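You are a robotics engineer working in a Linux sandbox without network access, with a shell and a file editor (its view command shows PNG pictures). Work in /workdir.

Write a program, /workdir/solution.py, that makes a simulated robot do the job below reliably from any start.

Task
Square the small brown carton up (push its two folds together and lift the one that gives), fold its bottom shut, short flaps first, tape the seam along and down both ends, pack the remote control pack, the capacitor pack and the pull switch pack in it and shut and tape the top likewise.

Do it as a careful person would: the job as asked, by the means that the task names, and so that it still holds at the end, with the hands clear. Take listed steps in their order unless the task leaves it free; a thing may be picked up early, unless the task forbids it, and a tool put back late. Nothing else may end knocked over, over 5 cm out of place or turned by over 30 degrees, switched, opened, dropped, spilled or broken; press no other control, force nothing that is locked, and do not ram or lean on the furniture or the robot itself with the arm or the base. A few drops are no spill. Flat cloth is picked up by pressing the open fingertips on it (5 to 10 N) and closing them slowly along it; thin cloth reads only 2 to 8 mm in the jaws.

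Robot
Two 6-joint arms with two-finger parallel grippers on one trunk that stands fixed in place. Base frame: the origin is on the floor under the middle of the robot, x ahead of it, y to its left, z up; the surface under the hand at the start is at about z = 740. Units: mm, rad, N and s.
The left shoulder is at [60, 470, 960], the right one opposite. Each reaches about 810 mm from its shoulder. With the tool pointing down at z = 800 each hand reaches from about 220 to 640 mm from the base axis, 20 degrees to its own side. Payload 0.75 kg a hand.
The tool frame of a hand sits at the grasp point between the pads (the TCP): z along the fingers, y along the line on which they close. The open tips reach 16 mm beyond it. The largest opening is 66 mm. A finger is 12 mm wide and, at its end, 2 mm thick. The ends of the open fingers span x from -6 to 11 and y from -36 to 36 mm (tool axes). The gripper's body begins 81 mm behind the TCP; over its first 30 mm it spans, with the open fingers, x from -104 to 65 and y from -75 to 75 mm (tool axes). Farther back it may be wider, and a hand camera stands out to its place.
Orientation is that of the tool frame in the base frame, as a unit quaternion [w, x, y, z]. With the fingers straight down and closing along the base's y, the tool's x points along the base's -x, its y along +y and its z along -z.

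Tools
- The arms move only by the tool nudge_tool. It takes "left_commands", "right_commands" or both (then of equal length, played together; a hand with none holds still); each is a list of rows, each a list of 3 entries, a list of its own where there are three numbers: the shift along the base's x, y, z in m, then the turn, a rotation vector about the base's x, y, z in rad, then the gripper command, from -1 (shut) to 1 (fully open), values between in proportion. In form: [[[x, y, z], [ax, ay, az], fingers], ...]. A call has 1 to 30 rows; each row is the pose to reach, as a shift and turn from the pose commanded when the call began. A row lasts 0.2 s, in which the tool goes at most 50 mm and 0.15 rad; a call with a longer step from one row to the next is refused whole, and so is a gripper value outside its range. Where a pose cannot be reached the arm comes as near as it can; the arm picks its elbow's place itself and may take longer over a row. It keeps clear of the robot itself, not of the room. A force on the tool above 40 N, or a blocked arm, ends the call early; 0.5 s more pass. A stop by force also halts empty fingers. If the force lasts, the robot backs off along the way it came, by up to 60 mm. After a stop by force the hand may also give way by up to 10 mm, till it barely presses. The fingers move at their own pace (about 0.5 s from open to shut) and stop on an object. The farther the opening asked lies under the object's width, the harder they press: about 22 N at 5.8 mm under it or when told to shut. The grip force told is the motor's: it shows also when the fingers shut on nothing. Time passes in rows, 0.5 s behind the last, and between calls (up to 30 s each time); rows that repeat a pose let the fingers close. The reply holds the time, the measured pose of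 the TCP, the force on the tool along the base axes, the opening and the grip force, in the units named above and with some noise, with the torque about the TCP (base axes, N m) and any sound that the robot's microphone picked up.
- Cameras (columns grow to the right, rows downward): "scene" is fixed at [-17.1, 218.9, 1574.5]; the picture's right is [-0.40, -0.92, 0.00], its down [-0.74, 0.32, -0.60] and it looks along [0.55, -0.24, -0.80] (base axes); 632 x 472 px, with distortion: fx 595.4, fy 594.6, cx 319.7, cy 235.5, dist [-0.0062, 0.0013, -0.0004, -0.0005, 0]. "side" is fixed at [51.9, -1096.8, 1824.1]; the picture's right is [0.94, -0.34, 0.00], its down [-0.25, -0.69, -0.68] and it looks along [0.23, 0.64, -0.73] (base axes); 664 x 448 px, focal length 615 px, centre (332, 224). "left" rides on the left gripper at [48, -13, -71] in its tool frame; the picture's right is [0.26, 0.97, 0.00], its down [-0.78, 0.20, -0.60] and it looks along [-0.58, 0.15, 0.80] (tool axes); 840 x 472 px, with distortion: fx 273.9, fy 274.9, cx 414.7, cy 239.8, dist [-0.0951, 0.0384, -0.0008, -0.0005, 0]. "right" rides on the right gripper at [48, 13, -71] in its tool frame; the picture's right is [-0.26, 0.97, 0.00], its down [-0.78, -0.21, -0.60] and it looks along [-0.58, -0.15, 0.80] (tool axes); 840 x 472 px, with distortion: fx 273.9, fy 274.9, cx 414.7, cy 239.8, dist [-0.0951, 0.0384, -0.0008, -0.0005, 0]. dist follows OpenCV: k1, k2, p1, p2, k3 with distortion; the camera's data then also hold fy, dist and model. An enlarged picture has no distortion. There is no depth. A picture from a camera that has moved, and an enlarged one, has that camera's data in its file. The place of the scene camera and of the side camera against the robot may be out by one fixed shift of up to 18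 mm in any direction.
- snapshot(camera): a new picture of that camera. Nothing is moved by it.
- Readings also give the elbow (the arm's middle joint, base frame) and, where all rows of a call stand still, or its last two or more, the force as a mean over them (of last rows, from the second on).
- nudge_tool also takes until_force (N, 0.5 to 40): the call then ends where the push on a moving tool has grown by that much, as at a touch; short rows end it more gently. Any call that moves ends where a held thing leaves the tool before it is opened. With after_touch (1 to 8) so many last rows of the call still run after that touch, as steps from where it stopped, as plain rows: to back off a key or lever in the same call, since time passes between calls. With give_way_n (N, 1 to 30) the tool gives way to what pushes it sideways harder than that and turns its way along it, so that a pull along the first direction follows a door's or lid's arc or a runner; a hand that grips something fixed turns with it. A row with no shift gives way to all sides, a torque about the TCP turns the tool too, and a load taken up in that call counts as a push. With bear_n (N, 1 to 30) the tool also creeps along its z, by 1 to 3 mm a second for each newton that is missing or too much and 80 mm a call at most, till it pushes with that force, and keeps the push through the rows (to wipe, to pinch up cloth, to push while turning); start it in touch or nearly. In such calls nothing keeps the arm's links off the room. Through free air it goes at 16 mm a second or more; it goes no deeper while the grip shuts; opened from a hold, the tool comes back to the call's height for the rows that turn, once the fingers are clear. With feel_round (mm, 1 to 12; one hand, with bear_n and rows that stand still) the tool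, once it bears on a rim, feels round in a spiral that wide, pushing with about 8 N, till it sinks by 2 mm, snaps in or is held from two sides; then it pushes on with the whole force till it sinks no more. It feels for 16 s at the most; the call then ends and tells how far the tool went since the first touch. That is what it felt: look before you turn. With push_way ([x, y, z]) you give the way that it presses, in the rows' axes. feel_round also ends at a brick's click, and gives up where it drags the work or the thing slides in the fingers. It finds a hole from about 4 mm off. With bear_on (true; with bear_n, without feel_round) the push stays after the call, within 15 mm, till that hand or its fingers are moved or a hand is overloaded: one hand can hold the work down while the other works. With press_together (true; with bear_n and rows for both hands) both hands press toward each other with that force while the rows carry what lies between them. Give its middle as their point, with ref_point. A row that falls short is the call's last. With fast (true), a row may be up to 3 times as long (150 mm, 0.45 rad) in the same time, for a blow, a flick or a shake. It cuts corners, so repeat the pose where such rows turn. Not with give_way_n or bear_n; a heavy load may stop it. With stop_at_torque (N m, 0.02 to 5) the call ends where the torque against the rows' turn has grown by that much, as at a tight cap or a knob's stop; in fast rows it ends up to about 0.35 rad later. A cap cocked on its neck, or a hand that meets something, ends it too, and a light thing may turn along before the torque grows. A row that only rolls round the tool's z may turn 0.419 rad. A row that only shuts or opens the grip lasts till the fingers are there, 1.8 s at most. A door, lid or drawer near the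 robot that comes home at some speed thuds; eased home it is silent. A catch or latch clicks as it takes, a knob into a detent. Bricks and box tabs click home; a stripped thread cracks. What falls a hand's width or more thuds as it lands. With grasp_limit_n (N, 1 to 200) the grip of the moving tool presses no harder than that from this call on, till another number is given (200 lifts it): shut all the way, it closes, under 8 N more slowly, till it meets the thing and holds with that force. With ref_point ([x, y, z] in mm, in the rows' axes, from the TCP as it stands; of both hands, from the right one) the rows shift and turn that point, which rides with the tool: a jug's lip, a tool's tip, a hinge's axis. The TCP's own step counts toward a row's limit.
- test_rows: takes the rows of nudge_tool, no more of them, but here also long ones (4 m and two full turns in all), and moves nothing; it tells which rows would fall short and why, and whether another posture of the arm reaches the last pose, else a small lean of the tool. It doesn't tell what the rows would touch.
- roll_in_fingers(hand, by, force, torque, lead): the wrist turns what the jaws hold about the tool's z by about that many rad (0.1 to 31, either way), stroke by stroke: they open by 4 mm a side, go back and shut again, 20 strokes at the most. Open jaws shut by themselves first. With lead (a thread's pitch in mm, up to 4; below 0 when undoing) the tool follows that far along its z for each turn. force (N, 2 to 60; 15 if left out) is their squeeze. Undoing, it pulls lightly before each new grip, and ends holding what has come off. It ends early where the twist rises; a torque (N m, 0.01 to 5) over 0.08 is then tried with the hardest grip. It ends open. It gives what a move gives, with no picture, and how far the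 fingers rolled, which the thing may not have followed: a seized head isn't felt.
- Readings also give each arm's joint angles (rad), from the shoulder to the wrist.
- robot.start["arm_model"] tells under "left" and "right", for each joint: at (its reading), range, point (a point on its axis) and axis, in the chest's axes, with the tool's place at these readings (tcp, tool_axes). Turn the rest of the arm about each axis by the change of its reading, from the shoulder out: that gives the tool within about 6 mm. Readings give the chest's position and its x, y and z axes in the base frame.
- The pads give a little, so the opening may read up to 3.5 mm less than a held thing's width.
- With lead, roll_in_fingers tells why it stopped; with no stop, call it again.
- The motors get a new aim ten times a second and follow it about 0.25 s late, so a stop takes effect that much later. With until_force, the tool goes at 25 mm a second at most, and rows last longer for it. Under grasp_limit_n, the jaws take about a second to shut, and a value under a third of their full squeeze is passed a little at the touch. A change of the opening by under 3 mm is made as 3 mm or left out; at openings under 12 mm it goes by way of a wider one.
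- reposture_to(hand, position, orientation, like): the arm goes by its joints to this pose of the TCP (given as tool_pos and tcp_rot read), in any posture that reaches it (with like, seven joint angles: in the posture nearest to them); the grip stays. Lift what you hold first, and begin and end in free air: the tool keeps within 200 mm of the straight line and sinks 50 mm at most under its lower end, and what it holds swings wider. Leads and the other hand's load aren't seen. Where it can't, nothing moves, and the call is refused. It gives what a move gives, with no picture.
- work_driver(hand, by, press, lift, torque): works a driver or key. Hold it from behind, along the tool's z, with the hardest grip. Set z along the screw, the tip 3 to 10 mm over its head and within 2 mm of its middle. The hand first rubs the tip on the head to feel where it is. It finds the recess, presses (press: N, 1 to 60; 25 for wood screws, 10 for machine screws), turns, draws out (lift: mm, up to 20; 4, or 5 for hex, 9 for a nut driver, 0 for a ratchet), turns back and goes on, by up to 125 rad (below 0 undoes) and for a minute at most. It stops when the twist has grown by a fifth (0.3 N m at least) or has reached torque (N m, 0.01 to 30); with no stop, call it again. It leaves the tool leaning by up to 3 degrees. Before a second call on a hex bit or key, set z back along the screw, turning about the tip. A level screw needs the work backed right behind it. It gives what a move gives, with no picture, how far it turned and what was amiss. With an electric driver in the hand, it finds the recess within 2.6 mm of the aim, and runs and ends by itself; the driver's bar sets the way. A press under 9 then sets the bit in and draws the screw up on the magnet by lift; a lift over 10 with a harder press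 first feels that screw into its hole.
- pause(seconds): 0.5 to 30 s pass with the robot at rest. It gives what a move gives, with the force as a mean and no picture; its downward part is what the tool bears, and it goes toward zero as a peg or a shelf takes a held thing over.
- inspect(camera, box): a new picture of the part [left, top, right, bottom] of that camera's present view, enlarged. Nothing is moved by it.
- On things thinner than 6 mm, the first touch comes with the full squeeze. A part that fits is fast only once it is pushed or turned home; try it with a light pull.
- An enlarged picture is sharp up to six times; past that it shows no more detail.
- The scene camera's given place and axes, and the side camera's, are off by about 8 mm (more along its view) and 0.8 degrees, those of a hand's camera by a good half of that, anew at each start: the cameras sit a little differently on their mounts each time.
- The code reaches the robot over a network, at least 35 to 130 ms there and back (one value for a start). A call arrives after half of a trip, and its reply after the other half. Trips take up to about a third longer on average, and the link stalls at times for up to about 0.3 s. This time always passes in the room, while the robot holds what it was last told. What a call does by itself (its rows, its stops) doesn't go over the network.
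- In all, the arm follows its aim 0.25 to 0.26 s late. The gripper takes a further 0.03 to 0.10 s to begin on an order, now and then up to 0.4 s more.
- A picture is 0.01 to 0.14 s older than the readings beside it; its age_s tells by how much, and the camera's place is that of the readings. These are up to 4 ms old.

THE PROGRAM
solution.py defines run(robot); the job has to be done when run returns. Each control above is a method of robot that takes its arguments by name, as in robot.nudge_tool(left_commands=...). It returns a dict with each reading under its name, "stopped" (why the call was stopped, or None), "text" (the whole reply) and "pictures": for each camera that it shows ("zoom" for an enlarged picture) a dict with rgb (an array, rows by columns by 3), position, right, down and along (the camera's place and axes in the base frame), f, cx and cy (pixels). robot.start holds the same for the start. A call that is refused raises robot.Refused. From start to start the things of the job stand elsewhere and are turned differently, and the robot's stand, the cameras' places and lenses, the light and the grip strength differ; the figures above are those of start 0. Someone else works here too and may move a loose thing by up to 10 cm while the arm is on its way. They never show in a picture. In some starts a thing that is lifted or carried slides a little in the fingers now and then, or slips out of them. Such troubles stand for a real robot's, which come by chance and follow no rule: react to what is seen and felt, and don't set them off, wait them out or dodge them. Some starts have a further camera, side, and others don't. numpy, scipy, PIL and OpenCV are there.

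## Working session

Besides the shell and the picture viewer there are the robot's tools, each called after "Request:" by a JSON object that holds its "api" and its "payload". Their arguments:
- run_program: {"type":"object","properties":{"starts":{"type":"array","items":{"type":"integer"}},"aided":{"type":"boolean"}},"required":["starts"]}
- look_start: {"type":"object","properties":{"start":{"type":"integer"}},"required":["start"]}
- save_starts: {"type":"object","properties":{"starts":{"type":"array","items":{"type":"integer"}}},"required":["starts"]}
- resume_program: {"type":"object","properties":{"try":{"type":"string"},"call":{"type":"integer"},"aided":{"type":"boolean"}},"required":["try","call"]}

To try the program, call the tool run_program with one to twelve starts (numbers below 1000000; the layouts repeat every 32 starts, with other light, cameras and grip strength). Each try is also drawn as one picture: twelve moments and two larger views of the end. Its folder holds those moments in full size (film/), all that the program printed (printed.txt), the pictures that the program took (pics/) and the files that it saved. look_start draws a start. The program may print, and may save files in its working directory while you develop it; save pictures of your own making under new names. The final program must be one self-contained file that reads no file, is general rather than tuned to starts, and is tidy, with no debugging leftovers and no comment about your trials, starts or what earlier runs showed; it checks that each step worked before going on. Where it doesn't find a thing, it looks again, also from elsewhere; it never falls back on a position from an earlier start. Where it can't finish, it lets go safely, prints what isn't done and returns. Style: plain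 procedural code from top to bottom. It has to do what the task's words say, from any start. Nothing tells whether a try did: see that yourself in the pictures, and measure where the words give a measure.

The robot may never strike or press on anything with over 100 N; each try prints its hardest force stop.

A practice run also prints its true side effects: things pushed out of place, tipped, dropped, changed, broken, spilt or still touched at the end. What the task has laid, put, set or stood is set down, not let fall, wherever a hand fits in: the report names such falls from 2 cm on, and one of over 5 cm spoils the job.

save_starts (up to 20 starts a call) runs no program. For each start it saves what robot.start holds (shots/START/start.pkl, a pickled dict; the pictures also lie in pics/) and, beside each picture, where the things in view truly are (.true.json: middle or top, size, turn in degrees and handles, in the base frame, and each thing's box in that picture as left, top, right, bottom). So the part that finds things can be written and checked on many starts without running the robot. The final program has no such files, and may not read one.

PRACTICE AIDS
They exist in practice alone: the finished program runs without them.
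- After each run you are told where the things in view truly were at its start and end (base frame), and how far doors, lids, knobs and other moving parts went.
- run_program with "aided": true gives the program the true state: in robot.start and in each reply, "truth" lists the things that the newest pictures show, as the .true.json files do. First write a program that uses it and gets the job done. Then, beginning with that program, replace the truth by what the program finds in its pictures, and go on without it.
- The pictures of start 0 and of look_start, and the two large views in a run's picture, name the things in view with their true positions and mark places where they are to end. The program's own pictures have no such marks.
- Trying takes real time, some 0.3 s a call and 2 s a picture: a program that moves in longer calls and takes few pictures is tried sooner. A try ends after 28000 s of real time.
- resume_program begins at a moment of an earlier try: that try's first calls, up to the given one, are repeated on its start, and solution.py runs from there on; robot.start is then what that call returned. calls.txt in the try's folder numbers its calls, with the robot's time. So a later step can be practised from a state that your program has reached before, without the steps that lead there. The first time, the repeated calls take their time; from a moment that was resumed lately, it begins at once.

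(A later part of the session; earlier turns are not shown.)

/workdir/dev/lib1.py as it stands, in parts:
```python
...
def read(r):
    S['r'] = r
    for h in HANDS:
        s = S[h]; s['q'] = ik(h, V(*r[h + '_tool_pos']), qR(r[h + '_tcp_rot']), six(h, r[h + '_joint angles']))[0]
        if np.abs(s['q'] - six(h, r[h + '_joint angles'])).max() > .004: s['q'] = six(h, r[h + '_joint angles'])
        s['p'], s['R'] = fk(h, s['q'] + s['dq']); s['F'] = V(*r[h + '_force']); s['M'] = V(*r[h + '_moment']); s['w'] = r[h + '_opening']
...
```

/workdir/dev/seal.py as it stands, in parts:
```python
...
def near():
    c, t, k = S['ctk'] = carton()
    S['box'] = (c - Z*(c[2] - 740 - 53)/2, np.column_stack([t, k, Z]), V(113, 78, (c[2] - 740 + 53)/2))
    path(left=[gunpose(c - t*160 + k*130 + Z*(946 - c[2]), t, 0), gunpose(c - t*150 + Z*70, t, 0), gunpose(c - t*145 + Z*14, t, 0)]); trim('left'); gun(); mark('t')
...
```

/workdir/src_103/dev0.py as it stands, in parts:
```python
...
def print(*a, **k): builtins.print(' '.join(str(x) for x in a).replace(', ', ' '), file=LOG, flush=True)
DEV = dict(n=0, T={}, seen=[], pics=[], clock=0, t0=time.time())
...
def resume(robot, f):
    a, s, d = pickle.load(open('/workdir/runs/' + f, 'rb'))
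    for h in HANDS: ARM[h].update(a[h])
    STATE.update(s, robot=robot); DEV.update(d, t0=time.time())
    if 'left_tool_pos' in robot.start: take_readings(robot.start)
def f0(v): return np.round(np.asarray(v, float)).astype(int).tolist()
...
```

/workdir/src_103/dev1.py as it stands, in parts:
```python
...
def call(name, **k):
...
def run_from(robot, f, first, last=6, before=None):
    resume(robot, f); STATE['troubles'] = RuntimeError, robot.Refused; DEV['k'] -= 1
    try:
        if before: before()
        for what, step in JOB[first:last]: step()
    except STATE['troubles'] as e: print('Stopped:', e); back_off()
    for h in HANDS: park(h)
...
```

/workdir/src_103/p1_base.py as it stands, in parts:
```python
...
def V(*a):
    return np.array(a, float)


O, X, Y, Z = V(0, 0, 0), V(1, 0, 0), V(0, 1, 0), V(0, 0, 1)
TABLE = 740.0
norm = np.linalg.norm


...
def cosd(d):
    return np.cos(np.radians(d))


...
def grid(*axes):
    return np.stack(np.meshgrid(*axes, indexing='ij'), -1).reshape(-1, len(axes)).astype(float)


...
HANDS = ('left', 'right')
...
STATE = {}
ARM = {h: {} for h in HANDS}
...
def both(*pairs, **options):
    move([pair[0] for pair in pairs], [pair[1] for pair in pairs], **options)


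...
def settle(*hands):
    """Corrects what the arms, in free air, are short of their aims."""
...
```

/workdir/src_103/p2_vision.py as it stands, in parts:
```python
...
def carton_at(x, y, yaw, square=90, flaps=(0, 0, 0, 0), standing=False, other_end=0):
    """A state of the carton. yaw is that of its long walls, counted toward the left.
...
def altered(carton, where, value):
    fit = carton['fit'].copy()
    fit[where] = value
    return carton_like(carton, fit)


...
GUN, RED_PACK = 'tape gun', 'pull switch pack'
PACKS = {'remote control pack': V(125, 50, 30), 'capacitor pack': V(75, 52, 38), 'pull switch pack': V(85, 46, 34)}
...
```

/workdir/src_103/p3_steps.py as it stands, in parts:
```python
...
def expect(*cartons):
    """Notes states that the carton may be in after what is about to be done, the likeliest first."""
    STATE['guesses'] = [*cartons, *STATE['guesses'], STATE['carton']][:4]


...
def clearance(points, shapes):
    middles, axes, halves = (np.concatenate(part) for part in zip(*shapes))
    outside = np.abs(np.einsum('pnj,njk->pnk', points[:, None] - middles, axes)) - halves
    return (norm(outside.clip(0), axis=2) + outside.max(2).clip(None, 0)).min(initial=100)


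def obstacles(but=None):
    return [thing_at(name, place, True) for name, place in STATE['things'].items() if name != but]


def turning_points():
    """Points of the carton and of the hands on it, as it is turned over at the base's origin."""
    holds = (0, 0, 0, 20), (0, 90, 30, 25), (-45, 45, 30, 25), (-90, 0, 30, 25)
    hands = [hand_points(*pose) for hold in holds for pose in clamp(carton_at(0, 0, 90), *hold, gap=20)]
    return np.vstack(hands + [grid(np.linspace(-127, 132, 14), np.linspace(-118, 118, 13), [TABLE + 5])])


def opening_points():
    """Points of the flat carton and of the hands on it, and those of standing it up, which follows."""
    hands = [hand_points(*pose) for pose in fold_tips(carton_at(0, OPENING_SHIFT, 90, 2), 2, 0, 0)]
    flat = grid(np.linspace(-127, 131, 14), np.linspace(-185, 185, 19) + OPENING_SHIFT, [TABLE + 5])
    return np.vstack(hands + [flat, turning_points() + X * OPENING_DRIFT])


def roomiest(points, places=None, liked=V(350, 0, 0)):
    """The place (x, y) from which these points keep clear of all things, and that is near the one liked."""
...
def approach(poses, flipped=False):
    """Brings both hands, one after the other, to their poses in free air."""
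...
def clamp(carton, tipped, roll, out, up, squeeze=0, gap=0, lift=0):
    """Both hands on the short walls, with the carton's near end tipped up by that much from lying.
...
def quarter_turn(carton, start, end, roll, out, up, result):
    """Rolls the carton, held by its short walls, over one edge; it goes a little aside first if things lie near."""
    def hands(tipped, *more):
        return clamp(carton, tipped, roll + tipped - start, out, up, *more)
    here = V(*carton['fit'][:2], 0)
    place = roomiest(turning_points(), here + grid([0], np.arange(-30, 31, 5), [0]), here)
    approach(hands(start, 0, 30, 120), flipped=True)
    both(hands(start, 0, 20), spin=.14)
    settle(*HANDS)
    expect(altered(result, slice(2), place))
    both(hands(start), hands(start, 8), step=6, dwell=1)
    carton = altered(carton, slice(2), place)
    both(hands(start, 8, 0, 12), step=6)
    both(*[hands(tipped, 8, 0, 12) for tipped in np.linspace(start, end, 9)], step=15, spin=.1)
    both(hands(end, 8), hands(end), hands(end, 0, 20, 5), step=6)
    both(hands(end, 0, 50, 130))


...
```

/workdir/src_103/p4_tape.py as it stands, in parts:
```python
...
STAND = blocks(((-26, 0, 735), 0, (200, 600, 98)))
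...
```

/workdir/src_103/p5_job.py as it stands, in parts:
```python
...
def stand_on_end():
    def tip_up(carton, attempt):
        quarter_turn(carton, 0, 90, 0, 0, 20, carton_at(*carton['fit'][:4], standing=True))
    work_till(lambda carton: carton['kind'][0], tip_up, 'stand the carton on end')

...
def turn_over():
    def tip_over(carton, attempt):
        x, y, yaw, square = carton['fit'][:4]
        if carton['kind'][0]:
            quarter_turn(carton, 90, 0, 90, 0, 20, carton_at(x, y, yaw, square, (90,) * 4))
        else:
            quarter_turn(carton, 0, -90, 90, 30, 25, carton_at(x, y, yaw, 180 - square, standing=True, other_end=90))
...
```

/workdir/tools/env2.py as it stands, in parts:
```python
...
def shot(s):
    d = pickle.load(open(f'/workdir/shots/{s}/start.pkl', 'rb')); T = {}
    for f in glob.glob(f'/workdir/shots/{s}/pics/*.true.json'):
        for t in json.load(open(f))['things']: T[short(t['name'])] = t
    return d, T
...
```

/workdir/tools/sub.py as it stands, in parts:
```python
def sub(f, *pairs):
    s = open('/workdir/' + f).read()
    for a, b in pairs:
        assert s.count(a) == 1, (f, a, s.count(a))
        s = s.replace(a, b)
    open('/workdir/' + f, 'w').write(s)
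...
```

```bash
cd /workdir; python3 - <<'E'
import cv2, numpy as np
a=cv2.imread('runs/104_start142/film/09_179s.png'); import glob
print(sorted(glob.glob('runs/105_start142/film/*')))
L=cv2.imread('runs/104_start142/pics/098_left.png'); R=cv2.imread('runs/104_start142/pics/101_right.png')
a=cv2.resize(a[80:280,240:520],None,fx=3,fy=3,interpolation=cv2.INTER_CUBIC)
cv2.imwrite('view/a.png',np.vstack([a,np.hstack([cv2.resize(L,(420,236)),cv2.resize(R,(420,236))])]))
E
sed -n '/^def carton_blocks/,/^# -------/p' src/p2_vision.py
```

```text
['runs/105_start142/film/00_0s.png', 'runs/105_start142/film/01_13s.png', 'runs/105_start142/film/02_34s.png', 'runs/105_start142/film/03_48s.png', 'runs/105_start142/film/04_66s.png', 'runs/105_start142/film/05_83s.png', 'runs/105_start142/film/06_101s.png', 'runs/105_start142/film/07_113s.png', 'runs/105_start142/film/08_129s.png', 'runs/105_start142/film/09_148s.png', 'runs/105_start142/film/10_176s.png', 'runs/105_start142/film/11_194s.png']
def carton_blocks(square, flaps):
    u, v = X, heading(square)
    middles, axes, halves = [], [], []
    for i, (along, across) in enumerate(((u, v), (-v, u), (-u, -v), (v, -u))):
        length, apart, hinge, flap = (LONG, WIDE, 50.5, 76.8) if i % 2 == 0 else (WIDE, LONG, 47.5, 75)
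        out = V(-along[1], along[0], 0)
        wall = across * apart / 2 + out * BOARD / 2
        middles.append(wall)
        axes.append([along, out, Z])
        halves.append((length / 2, BOARD / 2, hinge))
        for end, angle in ((1, flaps[i]), (-1, flaps[i + 4])):
            way = Z * end * cosd(angle) - out * sind(angle)
            middles.append(wall + Z * end * hinge + way * flap / 2)
            axes.append([along, Z * end * sind(angle) + out * cosd(angle), way])
            halves.append((length / 2 - 2, BOARD / 2, flap / 2))
    return np.array(middles), np.array(axes).transpose(0, 2, 1), np.array(halves)


def carton_at(x, y, yaw, square=90, flaps=(0, 0, 0, 0), standing=False, other_end=0):
    """A state of the carton. yaw is that of its long walls, counted toward the left.

    It lies on a long wall with `flaps` toward the robot, or stands with them on top.
    """
    height = (52.3 if other_end else 126) if standing else BOARD + WIDE / 2 * sind(square)
    middle, along = V(x, y, TABLE + height), heading(yaw)
    axes = rz(yaw + 180) @ turn(X, 0 if standing else 90)
    return dict(fit=V(x, y, yaw, square, *flaps), kind=(standing, other_end), middle=middle, yaw=yaw, along=along,
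                across=np.cross(Z, along), square=square, flaps=V(*flaps),
                shape=moved(carton_blocks(square, [*flaps] + [other_end] * 4), axes, O, middle))


def carton_like(carton, fit):
    return carton_at(*fit[:4], fit[4:], *carton['kind'])


def support(views, carton, reach, hinge=None):
    """By how many pieces the carton's outline is more met than missed; those that show on a hinge are left out."""
    total = 0
    for view in views:
        pieces = outline(view, carton['shape'])
        _, strength, pixels, _ = edge_profiles(view, carton['shape'], pieces, BROWN, reach, .5)
        if hinge is not None:
            strength = strength[norm(pixels[:, None] - project(view, hinge), axis=2).min(1) > 7]
        total += np.nansum(np.tanh(strength.max(1).clip(0) / .2) - .55)
    return total


def best_flap(views, carton, flap, angles, likely):
    """The carton with one flap at the angle that the views bear out best; in doubt, the likely one."""
    middle, axes, half = (part[3 * flap - 11] for part in carton['shape'])
    hinge = middle + grid(np.linspace(-half[0], half[0], 60), [0], [-half[2]]) @ axes.T
    return max((altered(carton, flap, angle) for angle in angles),
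               key=lambda other: support(views, other, 2.5, hinge) - min(abs(other['fit'][flap] - likely) / 10, 3))


def altered(carton, where, value):
    fit = carton['fit'].copy()
    fit[where] = value
    return carton_like(carton, fit)


def fit_carton(views, guesses):
    """The state of the carton, sought round guesses at it, and the share of its outline that the views bear out."""
    def refined(carton, reaches):
        fit, met, _ = refine(views, lambda x, view: carton_like(carton, x)['shape'], carton['fit'],
                             V(8, 8, 4, 4, 5, 5, 5, 5), BROWN, reaches, loose=.4)
        return carton_like(carton, fit), met
    options = []
    for guess in guesses:
        may_shear = guess['square'] > 10 and guess['kind'][1] == 0 and guess['flaps'][0] < 70
        for shear, span in ((0, 16), (0, 120), (-12, 120), (12, 120))[:4 if may_shear else 2]:
            carton = altered(guess, 3, guess['square'] + shear)
            place = carton['fit'][:3] + search(views, carton['shape'], carton['middle'], BROWN, span, 8 + span / 8)
            options.append(altered(carton, slice(3), place))
    options = sorted(options, key=lambda carton: -support(views, carton, 5))[:3]
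    carton = max((refined(carton, (8, 4))[0] for carton in options), key=lambda carton: support(views, carton, 2))
    guessed = np.array([guess['fit'] for guess in guesses if guess['kind'] == carton['kind']])
    for flap in LONG_FLAPS + SHORT_FLAPS:
        if np.ptp(guessed[:, flap]) > 0 and (flap in LONG_FLAPS or carton['fit'][LONG_FLAPS].min() < 30):
            angles = np.arange(guessed[:, flap].min() - 10, min(guessed[:, flap].max() + 11, 91), 5)
            carton = best_flap(views, carton, flap, angles, guessed[0, flap])
    return refined(carton, (4, 3))


# ---------------------------------------------------------------- the packs, the tape gun and the table
```

View /workdir/view/a.png

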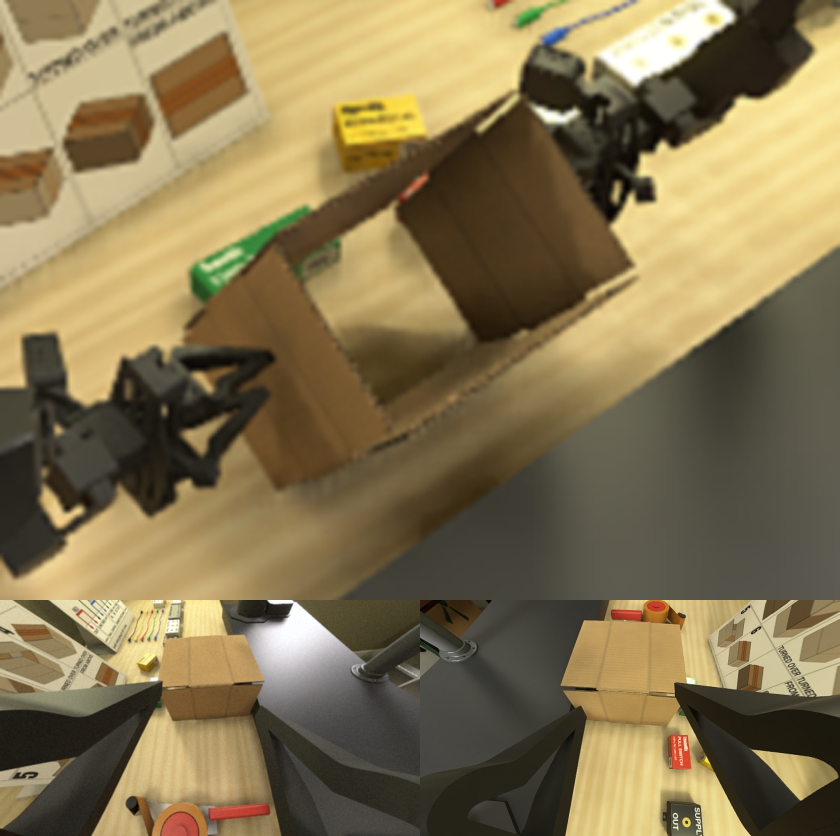

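```bash
cd /workdir; cat > src/x3.py <<'E'
def main(robot):
    resume(robot, '105_start142/03.pkl'); STATE['troubles'] = RuntimeError, robot.Refused
    carton = STATE['carton']; start, end, roll, out, up = 0, 90, 0, 0, 20
    def hands(tipped, *more):
        return clamp(carton, tipped, roll + tipped - start, out, up, *more)
    approach(hands(start, 0, 30, 120), flipped=True)
    both(hands(start, 0, 20), spin=.14)
    settle(*HANDS)
    both(hands(start), hands(start, 8), step=6, dwell=1)
    both(hands(start, 8, 0, 12), step=6)
    for t in (5, 10, 15, 20, 25, 32, 45):
        both(hands(t, 8, 0, 12), step=15, spin=.1); call('snapshot', camera='scene')
        T = DEV['T']; a, b = V(*T['c left bottom']['centre']), V(*T['c left top']['centre']); d = a - b
        print(t, 'tilt %.0f' % np.degrees(np.arctan2(d[2], -d[0])), 'mid', f0((a + b) / 2), 'near flap', f0(T['c front bottom']['centre']), round(T['c front bottom']['now'], 1), 'far', round(T['c front top']['now'], 1), 'F', f0(ARM['left']['force']), f0(ARM['right']['force']), 'p', f0(ARM['left']['p'] - ARM['left']['aim_p']))
E
tools/b.sh src/dev1.py src/x3.py; grep -h "^survey" runs/09*/log.txt | grep -o "edge [0-9.]*" | sort | uniq -c | tr '\n' ' '; echo; for r in $(ls -d runs/09[1-7]_*); do [ -f $r/log.txt ] && echo -n "${r:14}:$(grep -m1 slide_flat $r/log.txt | grep -o '\[[0-9]*' | tr -d '[')>$(grep -m1 -B1 quarter_turn $r/log.txt | grep -m1 -o 'carton \[[0-9]*' | tr -dc 0-9) "; done
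```

```text
ok
      1 edge 162.0       1 edge 165       2 edge 165.0       1 edge 174.0       3 edge 189       4 edge 189.0       5 edge 192.0       2 edge 195       2 edge 195.0       1 edge 231       1 edge 234       1 edge 240.0       3 edge 243       2 edge 243.0       1 edge 246.0       1 edge 285 
50:366>378 53:328>345 54:350>365 74:350>369 80:325>346 87:340>350 32:363>382 34:350>372 37:310>342 38:375>369 50:364>389 53:328>344 38:305>314 43:350>368 46:305>314 47:350>369 49:355>367 51:356>371 101:315>326 103:310>332 110:305>316 98:345>374 10:350>369 13:355>377 2:350>370 21:333>351 10:350>362 13:355>376 2:350>372 21:333>355 
```

Request:
{"api": "resume_program", "payload": {"try": "105_start142", "call": 81, "aided": true}}

```text
start 142: the program ran to its end; ended at 178 s after 22 calls; force stops 0; side effects: spares carton right is still touched; spares carton left is still touched; picture: runs/106_start142/film.png
truly, at the start (base frame, mm): remote control pack middle [494.0, -55.0, 755.0], turned -92.0 degrees; small brown carton inside top [308.0, 140.0, 818.0], turned -106.0 degrees; capacitor pack middle [550.0, -231.0, 759.0], turned -118.0 degrees; pull switch pack middle [453.0, -231.0, 757.0], turned -88.0 degrees; small brown carton back top flap middle [396.0, -41.0, 751.0], turned to 0.0 degrees (shut 90.0, open 0.0); small brown carton back wall middle [310.0, -17.0, 751.0], turned to 178.0 degrees (shut 90.0, open 0.0); small brown carton back bottom flap middle [225.0, 7.0, 751.0], turned to 0.0 degrees (shut 90.0, open 0.0); small brown carton left wall middle [360.0, 161.0, 748.0], turned to 2.0 degrees (shut 90.0, open 0.0); small brown carton left bottom flap middle [278.0, 184.0, 748.0], turned to 0.0 degrees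 (shut 90.0, open 0.0); small brown carton front bottom flap middle [265.0, 151.0, 742.0], turned to 0.0 degrees (shut 90.0, open 0.0); small brown carton left top flap middle [442.0, 139.0, 748.0], turned to 0.0 degrees (shut 90.0, open 0.0); small brown carton front top flap middle [436.0, 104.0, 742.0], turned to 0.0 degrees (shut 90.0, open 0.0); red tape gun middle [354.0, 345.0, 769.0], turned 0.0 degrees
truly, at the end (base frame, mm): small brown carton middle [286.0, -40.0, 827.0], turned -90.0 degrees; remote control pack middle [494.0, -55.0, 755.0], turned -92.0 degrees; small brown carton inside top [276.0, -40.0, 915.0], turned -90.0 degrees; capacitor pack middle [550.0, -231.0, 759.0], turned -118.0 degrees; pull switch pack middle [453.0, -231.0, 757.0], turned -88.0 degrees; small brown carton right wall middle [316.0, -153.0, 898.0], turned to 88.9 degrees (shut 90.0, open 0.0); small brown carton left wall middle [318.0, 70.0, 896.0], turned to 88.9 degrees (shut 90.0, open 0.0); small brown carton right bottom flap middle [239.0, -152.0, 932.0], turned to 0.0 degrees (shut 90.0, open 0.0); small brown carton left bottom flap middle [240.0, 71.0, 931.0], turned to 0.0 degrees (shut 90.0, open 0.0); small brown carton left top flap middle [395.0, 70.0, 862.0], turned to 0.0 degrees (shut 90.0, open 0.0); small brown carton right top flap middle [394.0, -154.0, 864.0], turned to -0.0 degrees (shut 90.0, open 0.0); small brown carton back wall middle [348.0, -42.0, 968.0], turned to 91.1 degrees (shut 90.0, open 0.0); small brown carton back bottom flap middle [267.0, -41.0, 1003.0], turned to 0.0 degrees (shut 90.0, open 0.0); small brown carton back top flap middle [429.0, -43.0, 932.0], turned to 0.0 degrees (shut 90.0, open 0.0); small brown carton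 front bottom flap middle [204.0, -40.0, 862.0], turned to -1.4 degrees (shut 90.0, open 0.0); small brown carton front top flap middle [367.0, -41.0, 791.0], turned to 0.1 degrees (shut 90.0, open 0.0)
truly, parts that move: small brown carton back top flap turns from 90 (shut) to 0 (open) degrees: 0 at the start, 0 to 0 on the way, 0 at the end; small brown carton back wall turns from 90 (shut) to 0 (open) degrees: 178 at the start, 45 to 178 on the way, 91.1 at the end; small brown carton back bottom flap turns from 90 (shut) to 0 (open) degrees: 0 at the start, 0 to 0 on the way, 0 at the end; small brown carton left wall turns from 90 (shut) to 0 (open) degrees: 2 at the start, 2 to 135 on the way, 88.9 at the end; small brown carton left bottom flap turns from 90 (shut) to 0 (open) degrees: 0 at the start, 0 to 0 on the way, 0 at the end; small brown carton front bottom flap turns from 90 (shut) to 0 (open) degrees: 0 at the start, -1.4 to 0.1 on the way, -1.4 at the end; small brown carton left top flap turns from 90 (shut) to 0 (open) degrees: 0 at the start, 0 to 0 on the way, 0 at the end; small brown carton front top flap turns from 90 (shut) to 0 (open) degrees: 0 at the start, 0 to 0.1 on the way, 0.1 at the end
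```

```bash
cd /workdir; cat runs/106_start142/log.txt
```

```text
5 tilt 4 mid [302 70 838] near flap [208 -41 768] -0.2 far 0.1 F [2 6 -6] [2 -6 -7] p [-3 1 -2]
10 tilt 2 mid [304 70 849] near flap [212 -41 776] -1.4 far 0.1 F [2 6 -7] [3 -7 -6] p [-5 1 -4]
15 tilt 3 mid [306 70 859] near flap [212 -42 788] -1.4 far 0.1 F [2 7 -6] [2 -7 -5] p [-4 1 -4]
20 tilt 6 mid [310 70 868] near flap [212 -41 802] -1.4 far 0.1 F [3 6 -7] [2 -8 -4] p [-2 2 -4]
25 tilt 7 mid [310 70 874] near flap [212 -42 811] -1.4 far 0.1 F [0 8 -5] [1 -8 -4] p [-3 2 -6]
32 tilt 11 mid [316 70 886] near flap [213 -40 828] -1.4 far 0.1 F [0 10 -5] [-2 -11 -4] p [0 2 -3]
45 tilt 24 mid [318 70 896] near flap [204 -40 862] -1.4 far 0.1 F [-1 11 -5] [-1 -10 -5] p [1 3 -2]
END call 103 t 177 real 27
```

```bash
cd /workdir; cat > /tmp/e.py <<'E'
exec(open('/workdir/tools/sub.py').read())
sub('src/p1_base.py',("TABLE = 740.0\n","TABLE = 740.0\nSTAND = 175.0    # the x to which the robot's stand reaches out, a hand's width above the table\n"))
sub('src/p3_steps.py',
('''    """Rolls the carton, held by its short walls, over one edge; it goes a little aside first if things lie near."""
    def hands(tipped, *more):
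        return clamp(carton, tipped, roll + tipped - start, out, up, *more)
    here = V(*carton['fit'][:2], 0)
    place = roomiest(turning_points(), here + grid([0], np.arange(-30, 31, 5), [0]), here)
''','''    """Rolls the carton, held by its short walls, a quarter round and to the result's x; aside too if things lie near."""
    def hands(tipped, *more):
        x = np.interp(abs(tipped - start), (0, 15), (carton['fit'][0], result['fit'][0]))
        return clamp(altered(carton, 0, x), tipped, roll + tipped - start, out, up, *more)
    here = V(*carton['fit'][:2], 0)
    _, y = roomiest(turning_points(), here + grid([0], np.arange(-30, 31, 5), [0]), here)
'''),
("    expect(altered(result, slice(2), place))\n","    expect(altered(result, 1, y))\n"),
("    carton = altered(carton, slice(2), place)\n","    carton = altered(carton, 1, y)\n"))
sub('src/p5_job.py',
("""        quarter_turn(carton, 0, 90, 0, 0, 20, carton_at(*carton['fit'][:4], standing=True))
""","""        x, y, yaw, square = carton['fit'][:4]
        clear_of_stand = STAND + np.hypot(127, 78) + 110 * abs(cosd(yaw)) + 12
        quarter_turn(carton, 0, 90, 0, 0, 20, carton_at(max(x, clear_of_stand), y, yaw, square, standing=True))
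"""))
E
python3 /tmp/e.py; awk 'length>120' src/p[0-9]_*.py; cat > src/x3.py <<'E'
def main(robot):
    run_from(robot, '105_start142/03.pkl', 1, 2)
E
tools/b.sh src/dev1.py src/x3.py; cat > /tmp/r.py <<'E'
exec(open('/workdir/tools/env2.py').read())
P=opening_points(); P=P[P[:,2]<TABLE+80]
for s in range(25):
    d,T=shot(s); STATE.clear()
    try: STATE['things']={n:V(*T['red tape gun' if n==GUN else n]['centre'][:2],T['red tape gun' if n==GUN else n]['yaw'],0,0) for n in (GUN,*PACKS) if ('red tape gun' if n==GUN else n) in T}
    except Exception as e: print(s,e); continue
    STATE['edge']=180; p=roomiest(opening_points())
    if p[0]<330:
        out=[]
        for x in (305,312,320):
            q=roomiest(opening_points(),grid([x],np.arange(-130,41,5),[0])); out.append((x,int(q[1]),[int(clearance(P+V(*q,0),[o])) for o in obstacles()]))
        print(s,p,out)
E
python3 /tmp/r.py
```

```text
    """Rolls the carton, held by its short walls, a quarter round and to the result's x; aside too if things lie near."""
ok
1 [320. -75.] [(305, -75, [10, 78, 80, 31]), (312, -75, [10, 71, 74, 24]), (320, -75, [10, 63, 66, 16])]
5 [305. -90.] [(305, -90, [14, 26, 70, 20]), (312, -95, [13, 20, 62, 15]), (320, -95, [9, 12, 55, 15])]
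6 [315. -35.] [(305, -35, [12, 39, 50, 14]), (312, -35, [12, 32, 44, 15]), (320, -35, [10, 24, 36, 14])]
8 [310. -20.] [(305, -20, [13, 89, 100, 22]), (312, -20, [13, 82, 98, 15]), (320, -65, [19, 74, 68, 13])]
14 [305. -45.] [(305, -45, [14, 14, 91, 25]), (312, -45, [14, 7, 85, 25]), (320, -55, [15, -1, 73, 14])]
16 [320.   0.] [(305, 0, [100, 100, 31]), (312, 0, [94, 97, 24]), (320, 0, [86, 89, 16])]
```

Request:
{"api": "resume_program", "payload": {"try": "105_start142", "call": 81, "aided": true}}

```text
start 142: the program ran to its end; ended at 155 s after 0 calls; force stops 0; side effects: none; picture: runs/107_start142/film.png
truly, at the start (base frame, mm): remote control pack middle [494.0, -55.0, 755.0], turned -92.0 degrees; small brown carton inside top [308.0, 140.0, 818.0], turned -106.0 degrees; capacitor pack middle [550.0, -231.0, 759.0], turned -118.0 degrees; pull switch pack middle [453.0, -231.0, 757.0], turned -88.0 degrees; small brown carton back top flap middle [396.0, -41.0, 751.0], turned to 0.0 degrees (shut 90.0, open 0.0); small brown carton back wall middle [310.0, -17.0, 751.0], turned to 178.0 degrees (shut 90.0, open 0.0); small brown carton back bottom flap middle [225.0, 7.0, 751.0], turned to 0.0 degrees (shut 90.0, open 0.0); small brown carton left wall middle [360.0, 161.0, 748.0], turned to 2.0 degrees (shut 90.0, open 0.0); small brown carton left bottom flap middle [278.0, 184.0, 748.0], turned to 0.0 degrees (shut 90.0, open 0.0); small brown carton front bottom flap middle [265.0, 151.0, 742.0], turned to 0.0 degrees (shut 90.0, open 0.0); small brown carton left top flap middle [442.0, 139.0, 748.0], turned to 0.0 degrees (shut 90.0, open 0.0); small brown carton front top flap middle [436.0, 104.0, 742.0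], turned to 0.0 degrees (shut 90.0, open 0.0); red tape gun middle [354.0, 345.0, 769.0], turned 0.0 degrees
truly, at the end (base frame, mm): small brown carton middle [304.0, -44.0, 742.0], turned -91.0 degrees; remote control pack middle [494.0, -55.0, 755.0], turned -92.0 degrees; capacitor pack middle [550.0, -231.0, 759.0], turned -118.0 degrees; pull switch pack middle [453.0, -231.0, 757.0], turned -88.0 degrees; small brown carton right wall middle [303.0, -153.0, 819.0], turned to 92.2 degrees (shut 90.0, open 0.0); small brown carton right top flap middle [388.0, -154.0, 819.0], turned to -0.0 degrees (shut 90.0, open 0.0); small brown carton back wall middle [304.0, -38.0, 895.0], turned to 87.8 degrees (shut 90.0, open 0.0); small brown carton right bottom flap middle [218.0, -152.0, 819.0], turned to 0.0 degrees (shut 90.0, open 0.0); small brown carton back top flap middle [393.0, -39.0, 895.0], turned to 0.0 degrees (shut 90.0, open 0.0); small brown carton back bottom flap middle [215.0, -37.0, 895.0], turned to 0.0 degrees (shut 90.0, open 0.0); small brown carton left wall middle [306.0, 71.0, 819.0], turned to 92.2 degrees (shut 90.0, open 0.0); red tape gun middle [354.0, 345.0, 769.0], turned 0.0 degrees; small brown carton left top flap middle [391.0, 70.0, 819.0], turned to 0.0 degrees (shut 90.0, open 0.0); small brown carton left bottom flap middle [221.0, 72.0, 819.0], turned to 0.0 degrees (shut 90.0, open 0.0); small brown carton front top flap middle [393.0, -45.0, 742.0], turned to 0.1 degrees (shut 90.0, open 0.0); small brown carton front bottom flap middle [215.0, -43.0, 742.0], turned to 0.1 degrees (shut 90.0, open 0.0)
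truly, parts that move: small brown carton back top flap turns from 90 (shut) to 0 (open) degrees: 0 at the start, 0 to 0 on the way, 0 at the end; small brown carton back wall turns from 90 (shut) to 0 (open) degrees: 178 at the start, 87.8 to 178 on the way, 87.8 at the end; small brown carton back bottom flap turns from 90 (shut) to 0 (open) degrees: 0 at the start, 0 to 0 on the way, 0 at the end; small brown carton left wall turns from 90 (shut) to 0 (open) degrees: 2 at the start, 2 to 92.2 on the way, 92.2 at the end; small brown carton left bottom flap turns from 90 (shut) to 0 (open) degrees: 0 at the start, 0 to 0 on the way, 0 at the end; small brown carton front bottom flap turns from 90 (shut) to 0 (open) degrees: 0 at the start, 0 to 0.1 on the way, 0.1 at the end; small brown carton left top flap turns from 90 (shut) to 0 (open) degrees: 0 at the start, 0 to 0 on the way, 0 at the end; small brown carton front top flap turns from 90 (shut) to 0 (open) degrees: 0 at the start, 0 to 0.1 on the way, 0.1 at the end
```

```bash
cd /workdir; cat runs/107_start142/log.txt; tail -6 runs/107_start142/trace.txt | cut -c1-150
```

```text
Traceback (most recent call last):
  File "solution.py" line 2178 in run
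    try: main(robot)
         ~~~~^^^^^^^
  File "solution.py" line 2183 in main
    run_from(robot '105_start142/03.pkl' 1 2)
    ~~~~~~~~^^^^^^^^^^^^^^^^^^^^^^^^^^^^^^^^^^^^
  File "solution.py" line 2165 in run_from
    for what step in JOB[first:last]: step()
                                       ~~~~^^
  File "solution.py" line 1939 in stand_on_end
    work_till(lambda carton: carton['kind'][0] tip_up 'stand the carton on end')
    ~~~~~~~~~^^^^^^^^^^^^^^^^^^^^^^^^^^^^^^^^^^^^^^^^^^^^^^^^^^^^^^^^^^^^^^^^^^^^^
  File "solution.py" line 1914 in work_till
    act(carton attempt)
    ~~~^^^^^^^^^^^^^^^^^
  File "solution.py" line 1937 in tip_up
    clear_of_stand = STAND + np.hypot(127 78) + 110 * abs(cosd(yaw)) + 12
                     ~~~~~~^~~~~~~~~~~~~~~~~~~
ValueError: setting an array element with a sequence. The requested array has an inhomogeneous shape after 3 dimensions. The detected shape was (3 1 3) + inhomogeneous part.

END call 81 t 155 real 0
```

```bash
cd /workdir; sed -n '1,/^# ------.*packing/p' src/p4_tape.py
```

```text
# ---------------------------------------------------------------- the tape gun

ROLLER = V(139.5, -47.5, 0)    # in the gun's axes
PINCH = V(3, 0, 12)            # where the fingertips bear, in the tool's axes
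GUN_WEIGHT = 3.4
STAND = blocks(((-26, 0, 735), 0, (200, 600, 98)))
HELD_GUN = blocks(((-90, -16.5, 0), 0, (63, 10, 15)), *[((35, 9, 0), by, (53.8, 7.1, 24)) for by in range(0, 180, 15)])


def gun_in_hand(swung, grasp):
    """The gun's middle and axes in the tool's axes, hanging by that angle from a grasp point on its handle."""
    axes = np.array([[cosd(swung), 0, sind(swung)], [0, -1, 0], [sind(swung), 0, -cosd(swung)]]).T
    return -axes @ grasp, axes


def carry_gun(middle, axes):
    STATE['gun'] = middle, axes
    ARM['left'].update(push_at=middle + axes @ ROLLER, load=GUN_WEIGHT, load_at=middle + axes @ V(25, 0, -5))


def gun_pose(roller, way, forward_by):
    """The left hand's pose with the roller at a point, the nose down and the handle leaning along `way`."""
    middle, axes = STATE['gun']
    nose, axle = -Z * cosd(forward_by) - way * sind(forward_by), np.cross(Z, way)
    gun = np.column_stack([nose, np.cross(axle, nose), axle])
    R = gun @ axes.T
    return roller - gun @ ROLLER - R @ middle, R


def gun_grasp(place, up=0):
    nose = heading(place[2])
    side = np.cross(Z, nose)
    return V(*place[:2], TABLE + 23 + up) - nose * 43 - side * 16.5, frame(-Z, -side)


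def held_gun_outline(view, shape):
    """The handle's and the roll's outline, and the near rim of the roll's face."""
    block, local, _ = outline(view, shape, 10)
    rim = [[heading(a + by) * r + (125, 25.5, 24) for by, r in ((-5, 54), (5, 54), (0, 53))]
           for a in range(120, 225, 10)]
    return np.r_[block, [0] * len(rim)], np.vstack([local, rim]), np.arange(len(block) + len(rim)) < len(block)


def see_gun_in_hand():
    """Finds how the gun hangs in the left hand: how far swung, where gripped, how twisted and pried."""
    def hanging(x):
        middle, axes = gun_in_hand(x[0], V(x[1], -17, x[2]))
        askew = rotvec(axes @ np.radians([x[3], 0, x[4]]))
        return askew @ middle, askew @ axes

    def model(x, view):
        middle, axes = hanging(x)
        return moved(HELD_GUN, arm['R'] @ axes, O, arm['p'] + arm['R'] @ middle)

    def fit(guess):
        return refine([view], model, V(*guess, 0), V(.8, 6, 4, 1.5, .3), V(1, -1, 0), (24, 12, 6, 3), held_gun_outline)
    arm, view = ARM['left'], dict(snapshot('left'), hidden=False)
    guesses = (48, -52, -13, -1), (48, -40, -10, -1), (48, -62, -15, -1), (41, -50, 10, -1), (48, -50, -12, -8)
    x, met, _ = max(map(fit, guesses), key=lambda result: result[1])
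    if met < .3 or x[2] > 3:
        raise RuntimeError('the tape gun does not hang in the hand as it should')
    carry_gun(*hanging(x))


def lies_on_plate(place):
    return gun_frame(place)[1][2, 2] > cosd(12)


def take_gun():
    """Takes the gun by its handle, lightly at first, so that it swings nose down against the hand."""
    for attempt in range(4):
        place = find_thing(GUN, STATE['things'][GUN], 130, ['left'])
        if not lies_on_plate(place):
            STATE['gun_astray'] = True
            break
        swing('left', *gun_grasp(place, 150), .6)
        go('left', gun_grasp(place, 70))
        settle('left')
        seen = fit_gun([snapshot('left')], place, 20, 0)
        if seen is None or norm(wrap(seen - place)[:3]) > 10:
            shift('left', Z * 150)
            continue
        go('left', gun_grasp(seen), step=12)
        settle('left')
        set_grip('left', -1, 2, grasp_limit_n=13)
        if not 12 < ARM['left']['opening'] < 29:
            set_grip('left', .6)
            shift('left', Z * 200)
            continue
        STATE.setdefault('gun_home', seen)
        STATE['gun'] = gun_in_hand(0, V(-42, -16.5, -7))
        shift('left', Z * 135, step=12)
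        set_grip('left', -1, 3, grasp_limit_n=200)
        shift('left', Z * 100, step=20)
        see_gun_in_hand()
        go('left', gun_pose(V(400, 330, 900), Y, 0), by_joints=True)
        return
    raise RuntimeError('the tape gun could not be taken')


def put_gun_back():
    """Sets the gun's nose on the table where it lay and lowers the handle about it."""
    def handle(angle, up=0):
        return nose_tip + Z * up + turn(np.cross(Z, nose), angle) @ (Z * 21 - nose * 195), R
    place = STATE['gun_home']
    nose, R = heading(place[2]), gun_grasp(place)[1]
    nose_tip = gun_grasp(place, -22)[0] + nose * 190
    arm, beside = ARM['left'], gun_pose(V(400, 330, 930), Y, 0)
    roller = arm['aim_p'] + arm['aim_R'] @ arm['push_at']
    if roller[1] < 290:
        clear = STATE['carton']['middle'][2] + 145
        go('left', (*drawn_in('left', arm['aim_p'] + Z * max(0, clear - roller[2]), arm['aim_R']), None, O), step=15)
        go('left', gun_pose(V(370, 280, max(clear, 930)), Y, 0), by_joints=True)
    go('left', (*beside, None, O), by_joints=True)
    go('left', handle(45, 60), by_joints=True)
    go('left', handle(45, 10), step=12)
    ARM['left'].update(push_at=O, load=1.5)
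    go('left', handle(45), handle(39), handle(29), step=8, grasp_limit_n=13)
    ARM['left'].update(load=0)
    go('left', handle(20), handle(10), handle(0), step=8, dwell=1)
    set_grip('left', .5, 2, grasp_limit_n=200)
    del STATE['gun']
    STATE['things'][GUN] = place.copy()
    shift('left', Z * 150)


def gun_is_home():
    """Whether the gun lies where it belongs; one that has slipped from the hand is sought."""
    if STATE.get('gun_astray'):
        home, guess = STATE['gun_home'], STATE['things'][GUN]
        place = find_thing(GUN, guess, 220)
        if norm(place[:2] - guess[:2]) > 100:
            place = find_thing(GUN, place, 160)
        STATE['gun_astray'] = (not lies_on_plate(place) or norm(place[:2] - home[:2]) > 35
                               or abs(wrap(place[2] - home[2])) > 18)
    return not STATE.get('gun_astray')


def slide_gun(place, others):
    """Slides the gun out into the open under a fingertip; one that is on edge is laid over to its roomier side."""
    def room_to_fall(side):
        points = np.vstack([top, middle + V((-150, -16, 0), (-90, -16, 0), ROLLER) @ axes.T])
        fallen = points + (side - Z) * (points[:, 2:] - TABLE) + (side + Z) * 29
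        return min(clearance(fallen, others), fallen[0, 0] - STATE['edge'], 20) - 5 * side @ axle

    def merit(R):
        poses = [(point - R @ TIP, R) for point in (tip, tip + way, tip + Z * 60)]
        if not all(within_reach('left', *pose) for pose in [*poses, drawn_in('left', poses[0][0] + Z * 170, R)]):
            return -np.inf
        return min(20, *[clearance(hand_points(*pose, -1), [*others, handle]) for pose in poses]) - 30 * R[2, 2]
    middle, axes = gun_frame(place)
    axle, handle, top = axes[:, 2], moved(blocks(GUN_HANDLE), axes, O, middle), middle + axes @ V(35, 9, 0) + Z * 53
    if abs(axle[2]) < .5:
        way = max((axle, -axle), key=room_to_fall) * (70, 70, 0)
        tip = top + way / 7
    else:
        way = np.r_[np.clip((320, 340) - place[:2], -80, 80), 0]
        tip = middle + axes @ V(20, 0, 26 if axle[2] > 0 else -30)
    R = max((lean(heading(to), by) for to, by in grid(range(0, 360, 30), (0, 15, 30))), key=merit)
    p = tip - R @ TIP
    swing('left', *drawn_in('left', p + Z * 170, R), -1)
    go('left', (p + Z * 15,))
    settle('left')
    expect()
    go('left', (p,), (p, None, None, -Z * 10), step=5, dwell=1)
    go('left', (p + way, None, None, unit(way) * 4 - Z * 10), step=10, dwell=1)
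    go('left', (*drawn_in('left', p + way + Z * 170, R), None, O))


def fetch_gun(carton, attempt):
    """Raises a gun that is amiss by its handle's end, pinched so that it hangs, and lays it down at home.

    A grasp is: how far behind the gun's middle, the hand's roll, its way round the handle, its lean aside, and its
    lean once the gun hangs. The gun goes down with its nose trailing, for the roller would run off under a push.
    """
    def raising(grasp, share, up=0):
        behind, roll, round_by, aside, hanging = grasp
        R = axes @ ry(round_by) @ turn(X, aside) @ rz(roll)
        R = rotvec(logrot(rotvec(upright) @ axes @ ry(90 + hanging) @ rz(roll) @ R.T) * share) @ R
        pinched = middle + axes @ ROLLER + rotvec(upright * .85 * share) @ axes @ (V(-behind, -16.5, 0) - ROLLER)
        return pinched + Z * up - R @ PINCH, R

    def trailing(grasp, by, up=3):
        R, length = lean(heading(home[2]), .65 * by, grasp[1]), grasp[0] + 150 + by / 2
        pinched = V(150 + 1.3 * by - length * cosd(by), -16.5, 29 * cosd(by) + length * sind(by) + up)
        return V(*home[:2], TABLE) + rz(home[2]) @ pinched - R @ PINCH, R

    def ways(grasp):
        p, R = raising(grasp, 0)
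        stages = ([(V(*p[:2], max(p[2] + 70, 930)) - R[:, 2] * 70, R)],
                  [raising(grasp, share, 8) for share in (.1, .2, .4, .6, .8, 1)] + [raising(grasp, 1, 50)],
                  [trailing(grasp, 70, 30)] + [trailing(grasp, by) for by in range(70, -1, -10)])
        return [[drawn_in('left', *pose) for pose in stage] for stage in stages]

    def merit(grasp):
        p, R = raising(grasp, 0)
        if R[2, 2] > -.6 or not all(within_reach('left', *pose) for pose in sum(ways(grasp), [(p, R)])):
            return -np.inf
        hand = np.vstack([hand_points(p - R[:, 2] * back, R, .5) for back in (0, 20, 40, 80)])
        room = min(clearance(hand, others), 3 * clearance(hand, [handle]) - 9, 14)
        return room - (abs(grasp[0] - 100) + 2 * abs(grasp[3]) + abs(grasp[4]) / 4) / 12 - 12 * (1 + R[2, 2])
    place, home = STATE['things'][GUN], STATE['gun_home']
    middle, axes = gun_frame(place)
    handle, upright = moved(blocks(GUN_HANDLE), axes, O, middle), unit(np.cross(Z, axes[:, 0])) * np.arccos(-axes[2, 0])
    others = obstacles(GUN) + [carton['shape'], STAND, blocks((BENCH - Z * 50, 0, (600, 900, 50)))]
    grasp = max(grid((85, 100, 115), (0, 180), range(-30, 211, 15), (-28, -14, 0, 14, 28), (-25, 0, 25)), key=merit)
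    if merit(grasp) < 0 or attempt % 4 == 3:
        slide_gun(place, others)
        return
    (p, R), (above, up, down) = raising(grasp, 0), ways(grasp)
    swing('left', *above[0], .5)
    go('left', (p - R[:, 2] * 60,))
    settle('left')
    go('left', (p,), step=12)
    settle('left')
    set_grip('left', -1, 2, grasp_limit_n=13)
    expect()
    if not 12 < ARM['left']['opening'] < 34:
        raise RuntimeError('the fingers missed the tape gun')
    ARM['left'].update(load=GUN_WEIGHT / 2, load_at=O)
    go('left', *up[:-1], step=15, by_joints=True)
    ARM['left'].update(load=GUN_WEIGHT)
    go('left', up[-1], step=15, grasp_limit_n=200)
    go('left', down[0], step=20, by_joints=True)
    ARM['left'].update(load=GUN_WEIGHT / 4)
    STATE['things'][GUN] = home.copy()
    go('left', *down[1:], step=12, dwell=1, by_joints=True)
    ARM['left'].update(load=0)
    set_grip('left', .3, 2)
    shift('left', Z * 150)


def pressing_pose(carton, along, across, up, press=0, forward=0, turned=38, by=25):
    """The open right hand over the carton's top."""
    R = lean(rz(turned) @ carton['along'], by, 180)
    tip = carton['middle'] + carton['along'] * along + carton['across'] * across + Z * (57 + up)
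    return tip - R @ TIP, R, 1, carton['along'] * forward - Z * press


def roller_pose(seam, along, up, forward_by, push=0, press=0):
    """The left hand's waypoint with the roller at a place in the carton's axes, set right by what was found amiss.

    It allows for the soft wrist, which lets the roller drift aside, and for the arm's reach.
    """
    drift = np.interp(along, (-126, -100, 60, 100, 125), (np.interp(up, (4, 50, 82), (0, -3.5, -6)), -4, -3.5, -.5, .5))
    point = seam['middle'] + rz(seam['yaw']) @ (V(along, -drift, up) + seam['amiss'])
    while forward_by > 60 and not within_reach('left', *gun_pose(point - Z * 3, seam['along'], forward_by)):
        forward_by -= 1
    return (*gun_pose(point, seam['along'], forward_by), None, seam['along'] * push - Z * press)


def roller_place(seam):
    return (ARM['left']['p'] + ARM['left']['R'] @ ARM['left']['push_at'] - seam['middle']) @ rz(seam['yaw'])


def roll(seam, *stations, step=8, dwell=0):
    go('left', *[roller_pose(seam, *station) for station in stations], step=step, dwell=dwell)


def tape_near_end(seam, held):
    """Rolls the tape up the near end. It rips where it is laid; if it doesn't, the roller tries a little aside."""
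    def against(*stations, step=8):
        both(*[(roller_pose(seam, along, up, 0, push), holding_pose(held, 0, 20, max(0, push - 1.5)))
               for along, up, push in stations], step=step, dwell=1)
    amiss, aside, low = seam['amiss'], seam['amiss'][1], 13 if seam['kind'][1] else 6
    roll(seam, (-145, low, 0), step=20)
    settle('left')
    for push, more in ((6, 0), (7, 8), (7, -8), (9, 0)):
        STATE['heard'], amiss[:2] = '', (0, aside + more)
        against((-140, low, 0), (-128, low, 0), (-126, low, 5))
        amiss[0] = np.clip(roller_place(seam)[0] + 126, -10, 12)
        against((-126, low, push), (-126, 28, push), (-126, 50, push), step=6)
        if 'rip' in STATE['heard']:
            against((-126, 70, 5), (-125, 82, 3))
            amiss[0] = 0
            return
        against((-142, 45, 0), (-142, low, 0), step=12)
    raise RuntimeError('the tape did not stick')


def tape_along(seam, held):
    """Rolls the tape along the seam; the right hand makes way and then presses down behind the roller."""
    roll(seam, (-108, 80, 3, 1), (-102, 68, 4, 1, 5), (-85, 66, 4, 2, 7))
    if roller_place(seam)[0] < -92:
        roll(seam, (-95, 82, 4, 1), (-85, 68, 4, 1, 5), (-75, 66, 4, 2, 7))
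    if roller_place(seam)[0] < -92:
        raise RuntimeError('the roller did not get onto the flaps')
    go('right', holding_pose(held, 25), pressing_pose(seam, 80, -120, 90, turned=25, by=42), step=15)
    roll(seam, (-40, 66, 12, 2, 6), (0, 66, 15, 2, 6), (40, 66, 20, 2, 6), (75, 66, 30, 2, 6))
    go('right', pressing_pose(seam, 60, -140, 90, turned=25, by=42), pressing_pose(seam, -70, -120, 60, by=30),
       *[pressing_pose(seam, -80, -20, up, press) for up, press in ((25, 0), (0, 0), (0, 20))], step=20)


def tape_far_end(seam):
    """Rolls on till the roller drops over the edge, then down the far end, and tips the blade onto the tape.

    The gun lies nearly level for it, so that the wall does not pry it out of the fingers.
    """
    def against(up, forward_by, push, press=0, step=4):
        seam['amiss'][0] = roller_place(seam)[0] - 125
        both((roller_pose(seam, 125, up, forward_by, -push, press), pressing_pose(seam, -80, -20, 0, 20, .8 * push)),
             step=step, dwell=1)
    level = 81 if seam['kind'][1] else 86
    roll(seam, (84, 66, 50, 2, 6), (92, 64, level, 2, 5), dwell=1)
    top = roller_place(seam)[2]
    for along in range(104, 141, 6):
        roll(seam, (along, top, level, 0, 4.5 if along < 108 else 3), step=4, dwell=1)
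        if roller_place(seam)[2] < top - 6:
            break
    roll(seam, (roller_place(seam)[0] + 5, 48, level, 0, 2), step=4, dwell=1)
    for up, push in ((45, 3), (36, 4.5), (24, 5), (12, 5)):
        against(up, level, push, 1.5)
        seam['amiss'][1] -= .4
    STATE['heard'] = ''
    for forward_by in (55, 44, 38, 32, 26):
        if 'snap' not in STATE['heard']:
            against(16, forward_by, 5, step=8)


def run_tape(carton, held, aside):
    """Rolls the tape up the near end, along the seam and down the far end, and cuts it there.

    `held` is the carton as it stood when the right hand took over its flaps.
    """
    seam = dict(carton, amiss=V(0, aside, 0))
    way = gun_pose(V(295, 200, carton['middle'][2] + 100), heading(55), 0), roller_pose(seam, -130, 100, 3)
    go('left', *[drawn_in('left', *pose[:2]) for pose in (*way, roller_pose(seam, -150, 65, 3))])
    see_gun_in_hand()
    tape_near_end(seam, held)
    tape_along(seam, held)
    tape_far_end(seam)
    roll(seam, (165, 30, 30), (175, 80, 30), step=15)
    go('right', pressing_pose(carton, -80, -20, 0), pressing_pose(carton, -80, -20, 25), step=12)
    withdraw(60, 50)


def is_taped(carton):
    """Whether the flaps are shut and the tape runs along the seam and down both ends."""
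    if carton['flaps'].min() < 70:
        return False
    c, t = carton['middle'], carton['along']
    views = [look_from(h, V(*(c + SIDE[h] * (t * 250 + carton['across'] * 80))[:2], 1070).clip(230 * X - 999 * Y),
                       c + SIDE[h] * t * 80, Z) for h in HANDS]
    seam = taped_points(sum(views, []), carton, c + Z * 54 + np.linspace(-100, 100, 11)[:, None] * t)
    ends = [taped_points(view, carton, c + SIDE[h] * t * 113.5 + V(40, 30, 22, 10)[:, None] * Z)
            for h, view in zip(HANDS, views) if view]
    return len(ends) == 2 and seam.sum() >= 9 and np.all(ends)


# ---------------------------------------------------------------- packing
```

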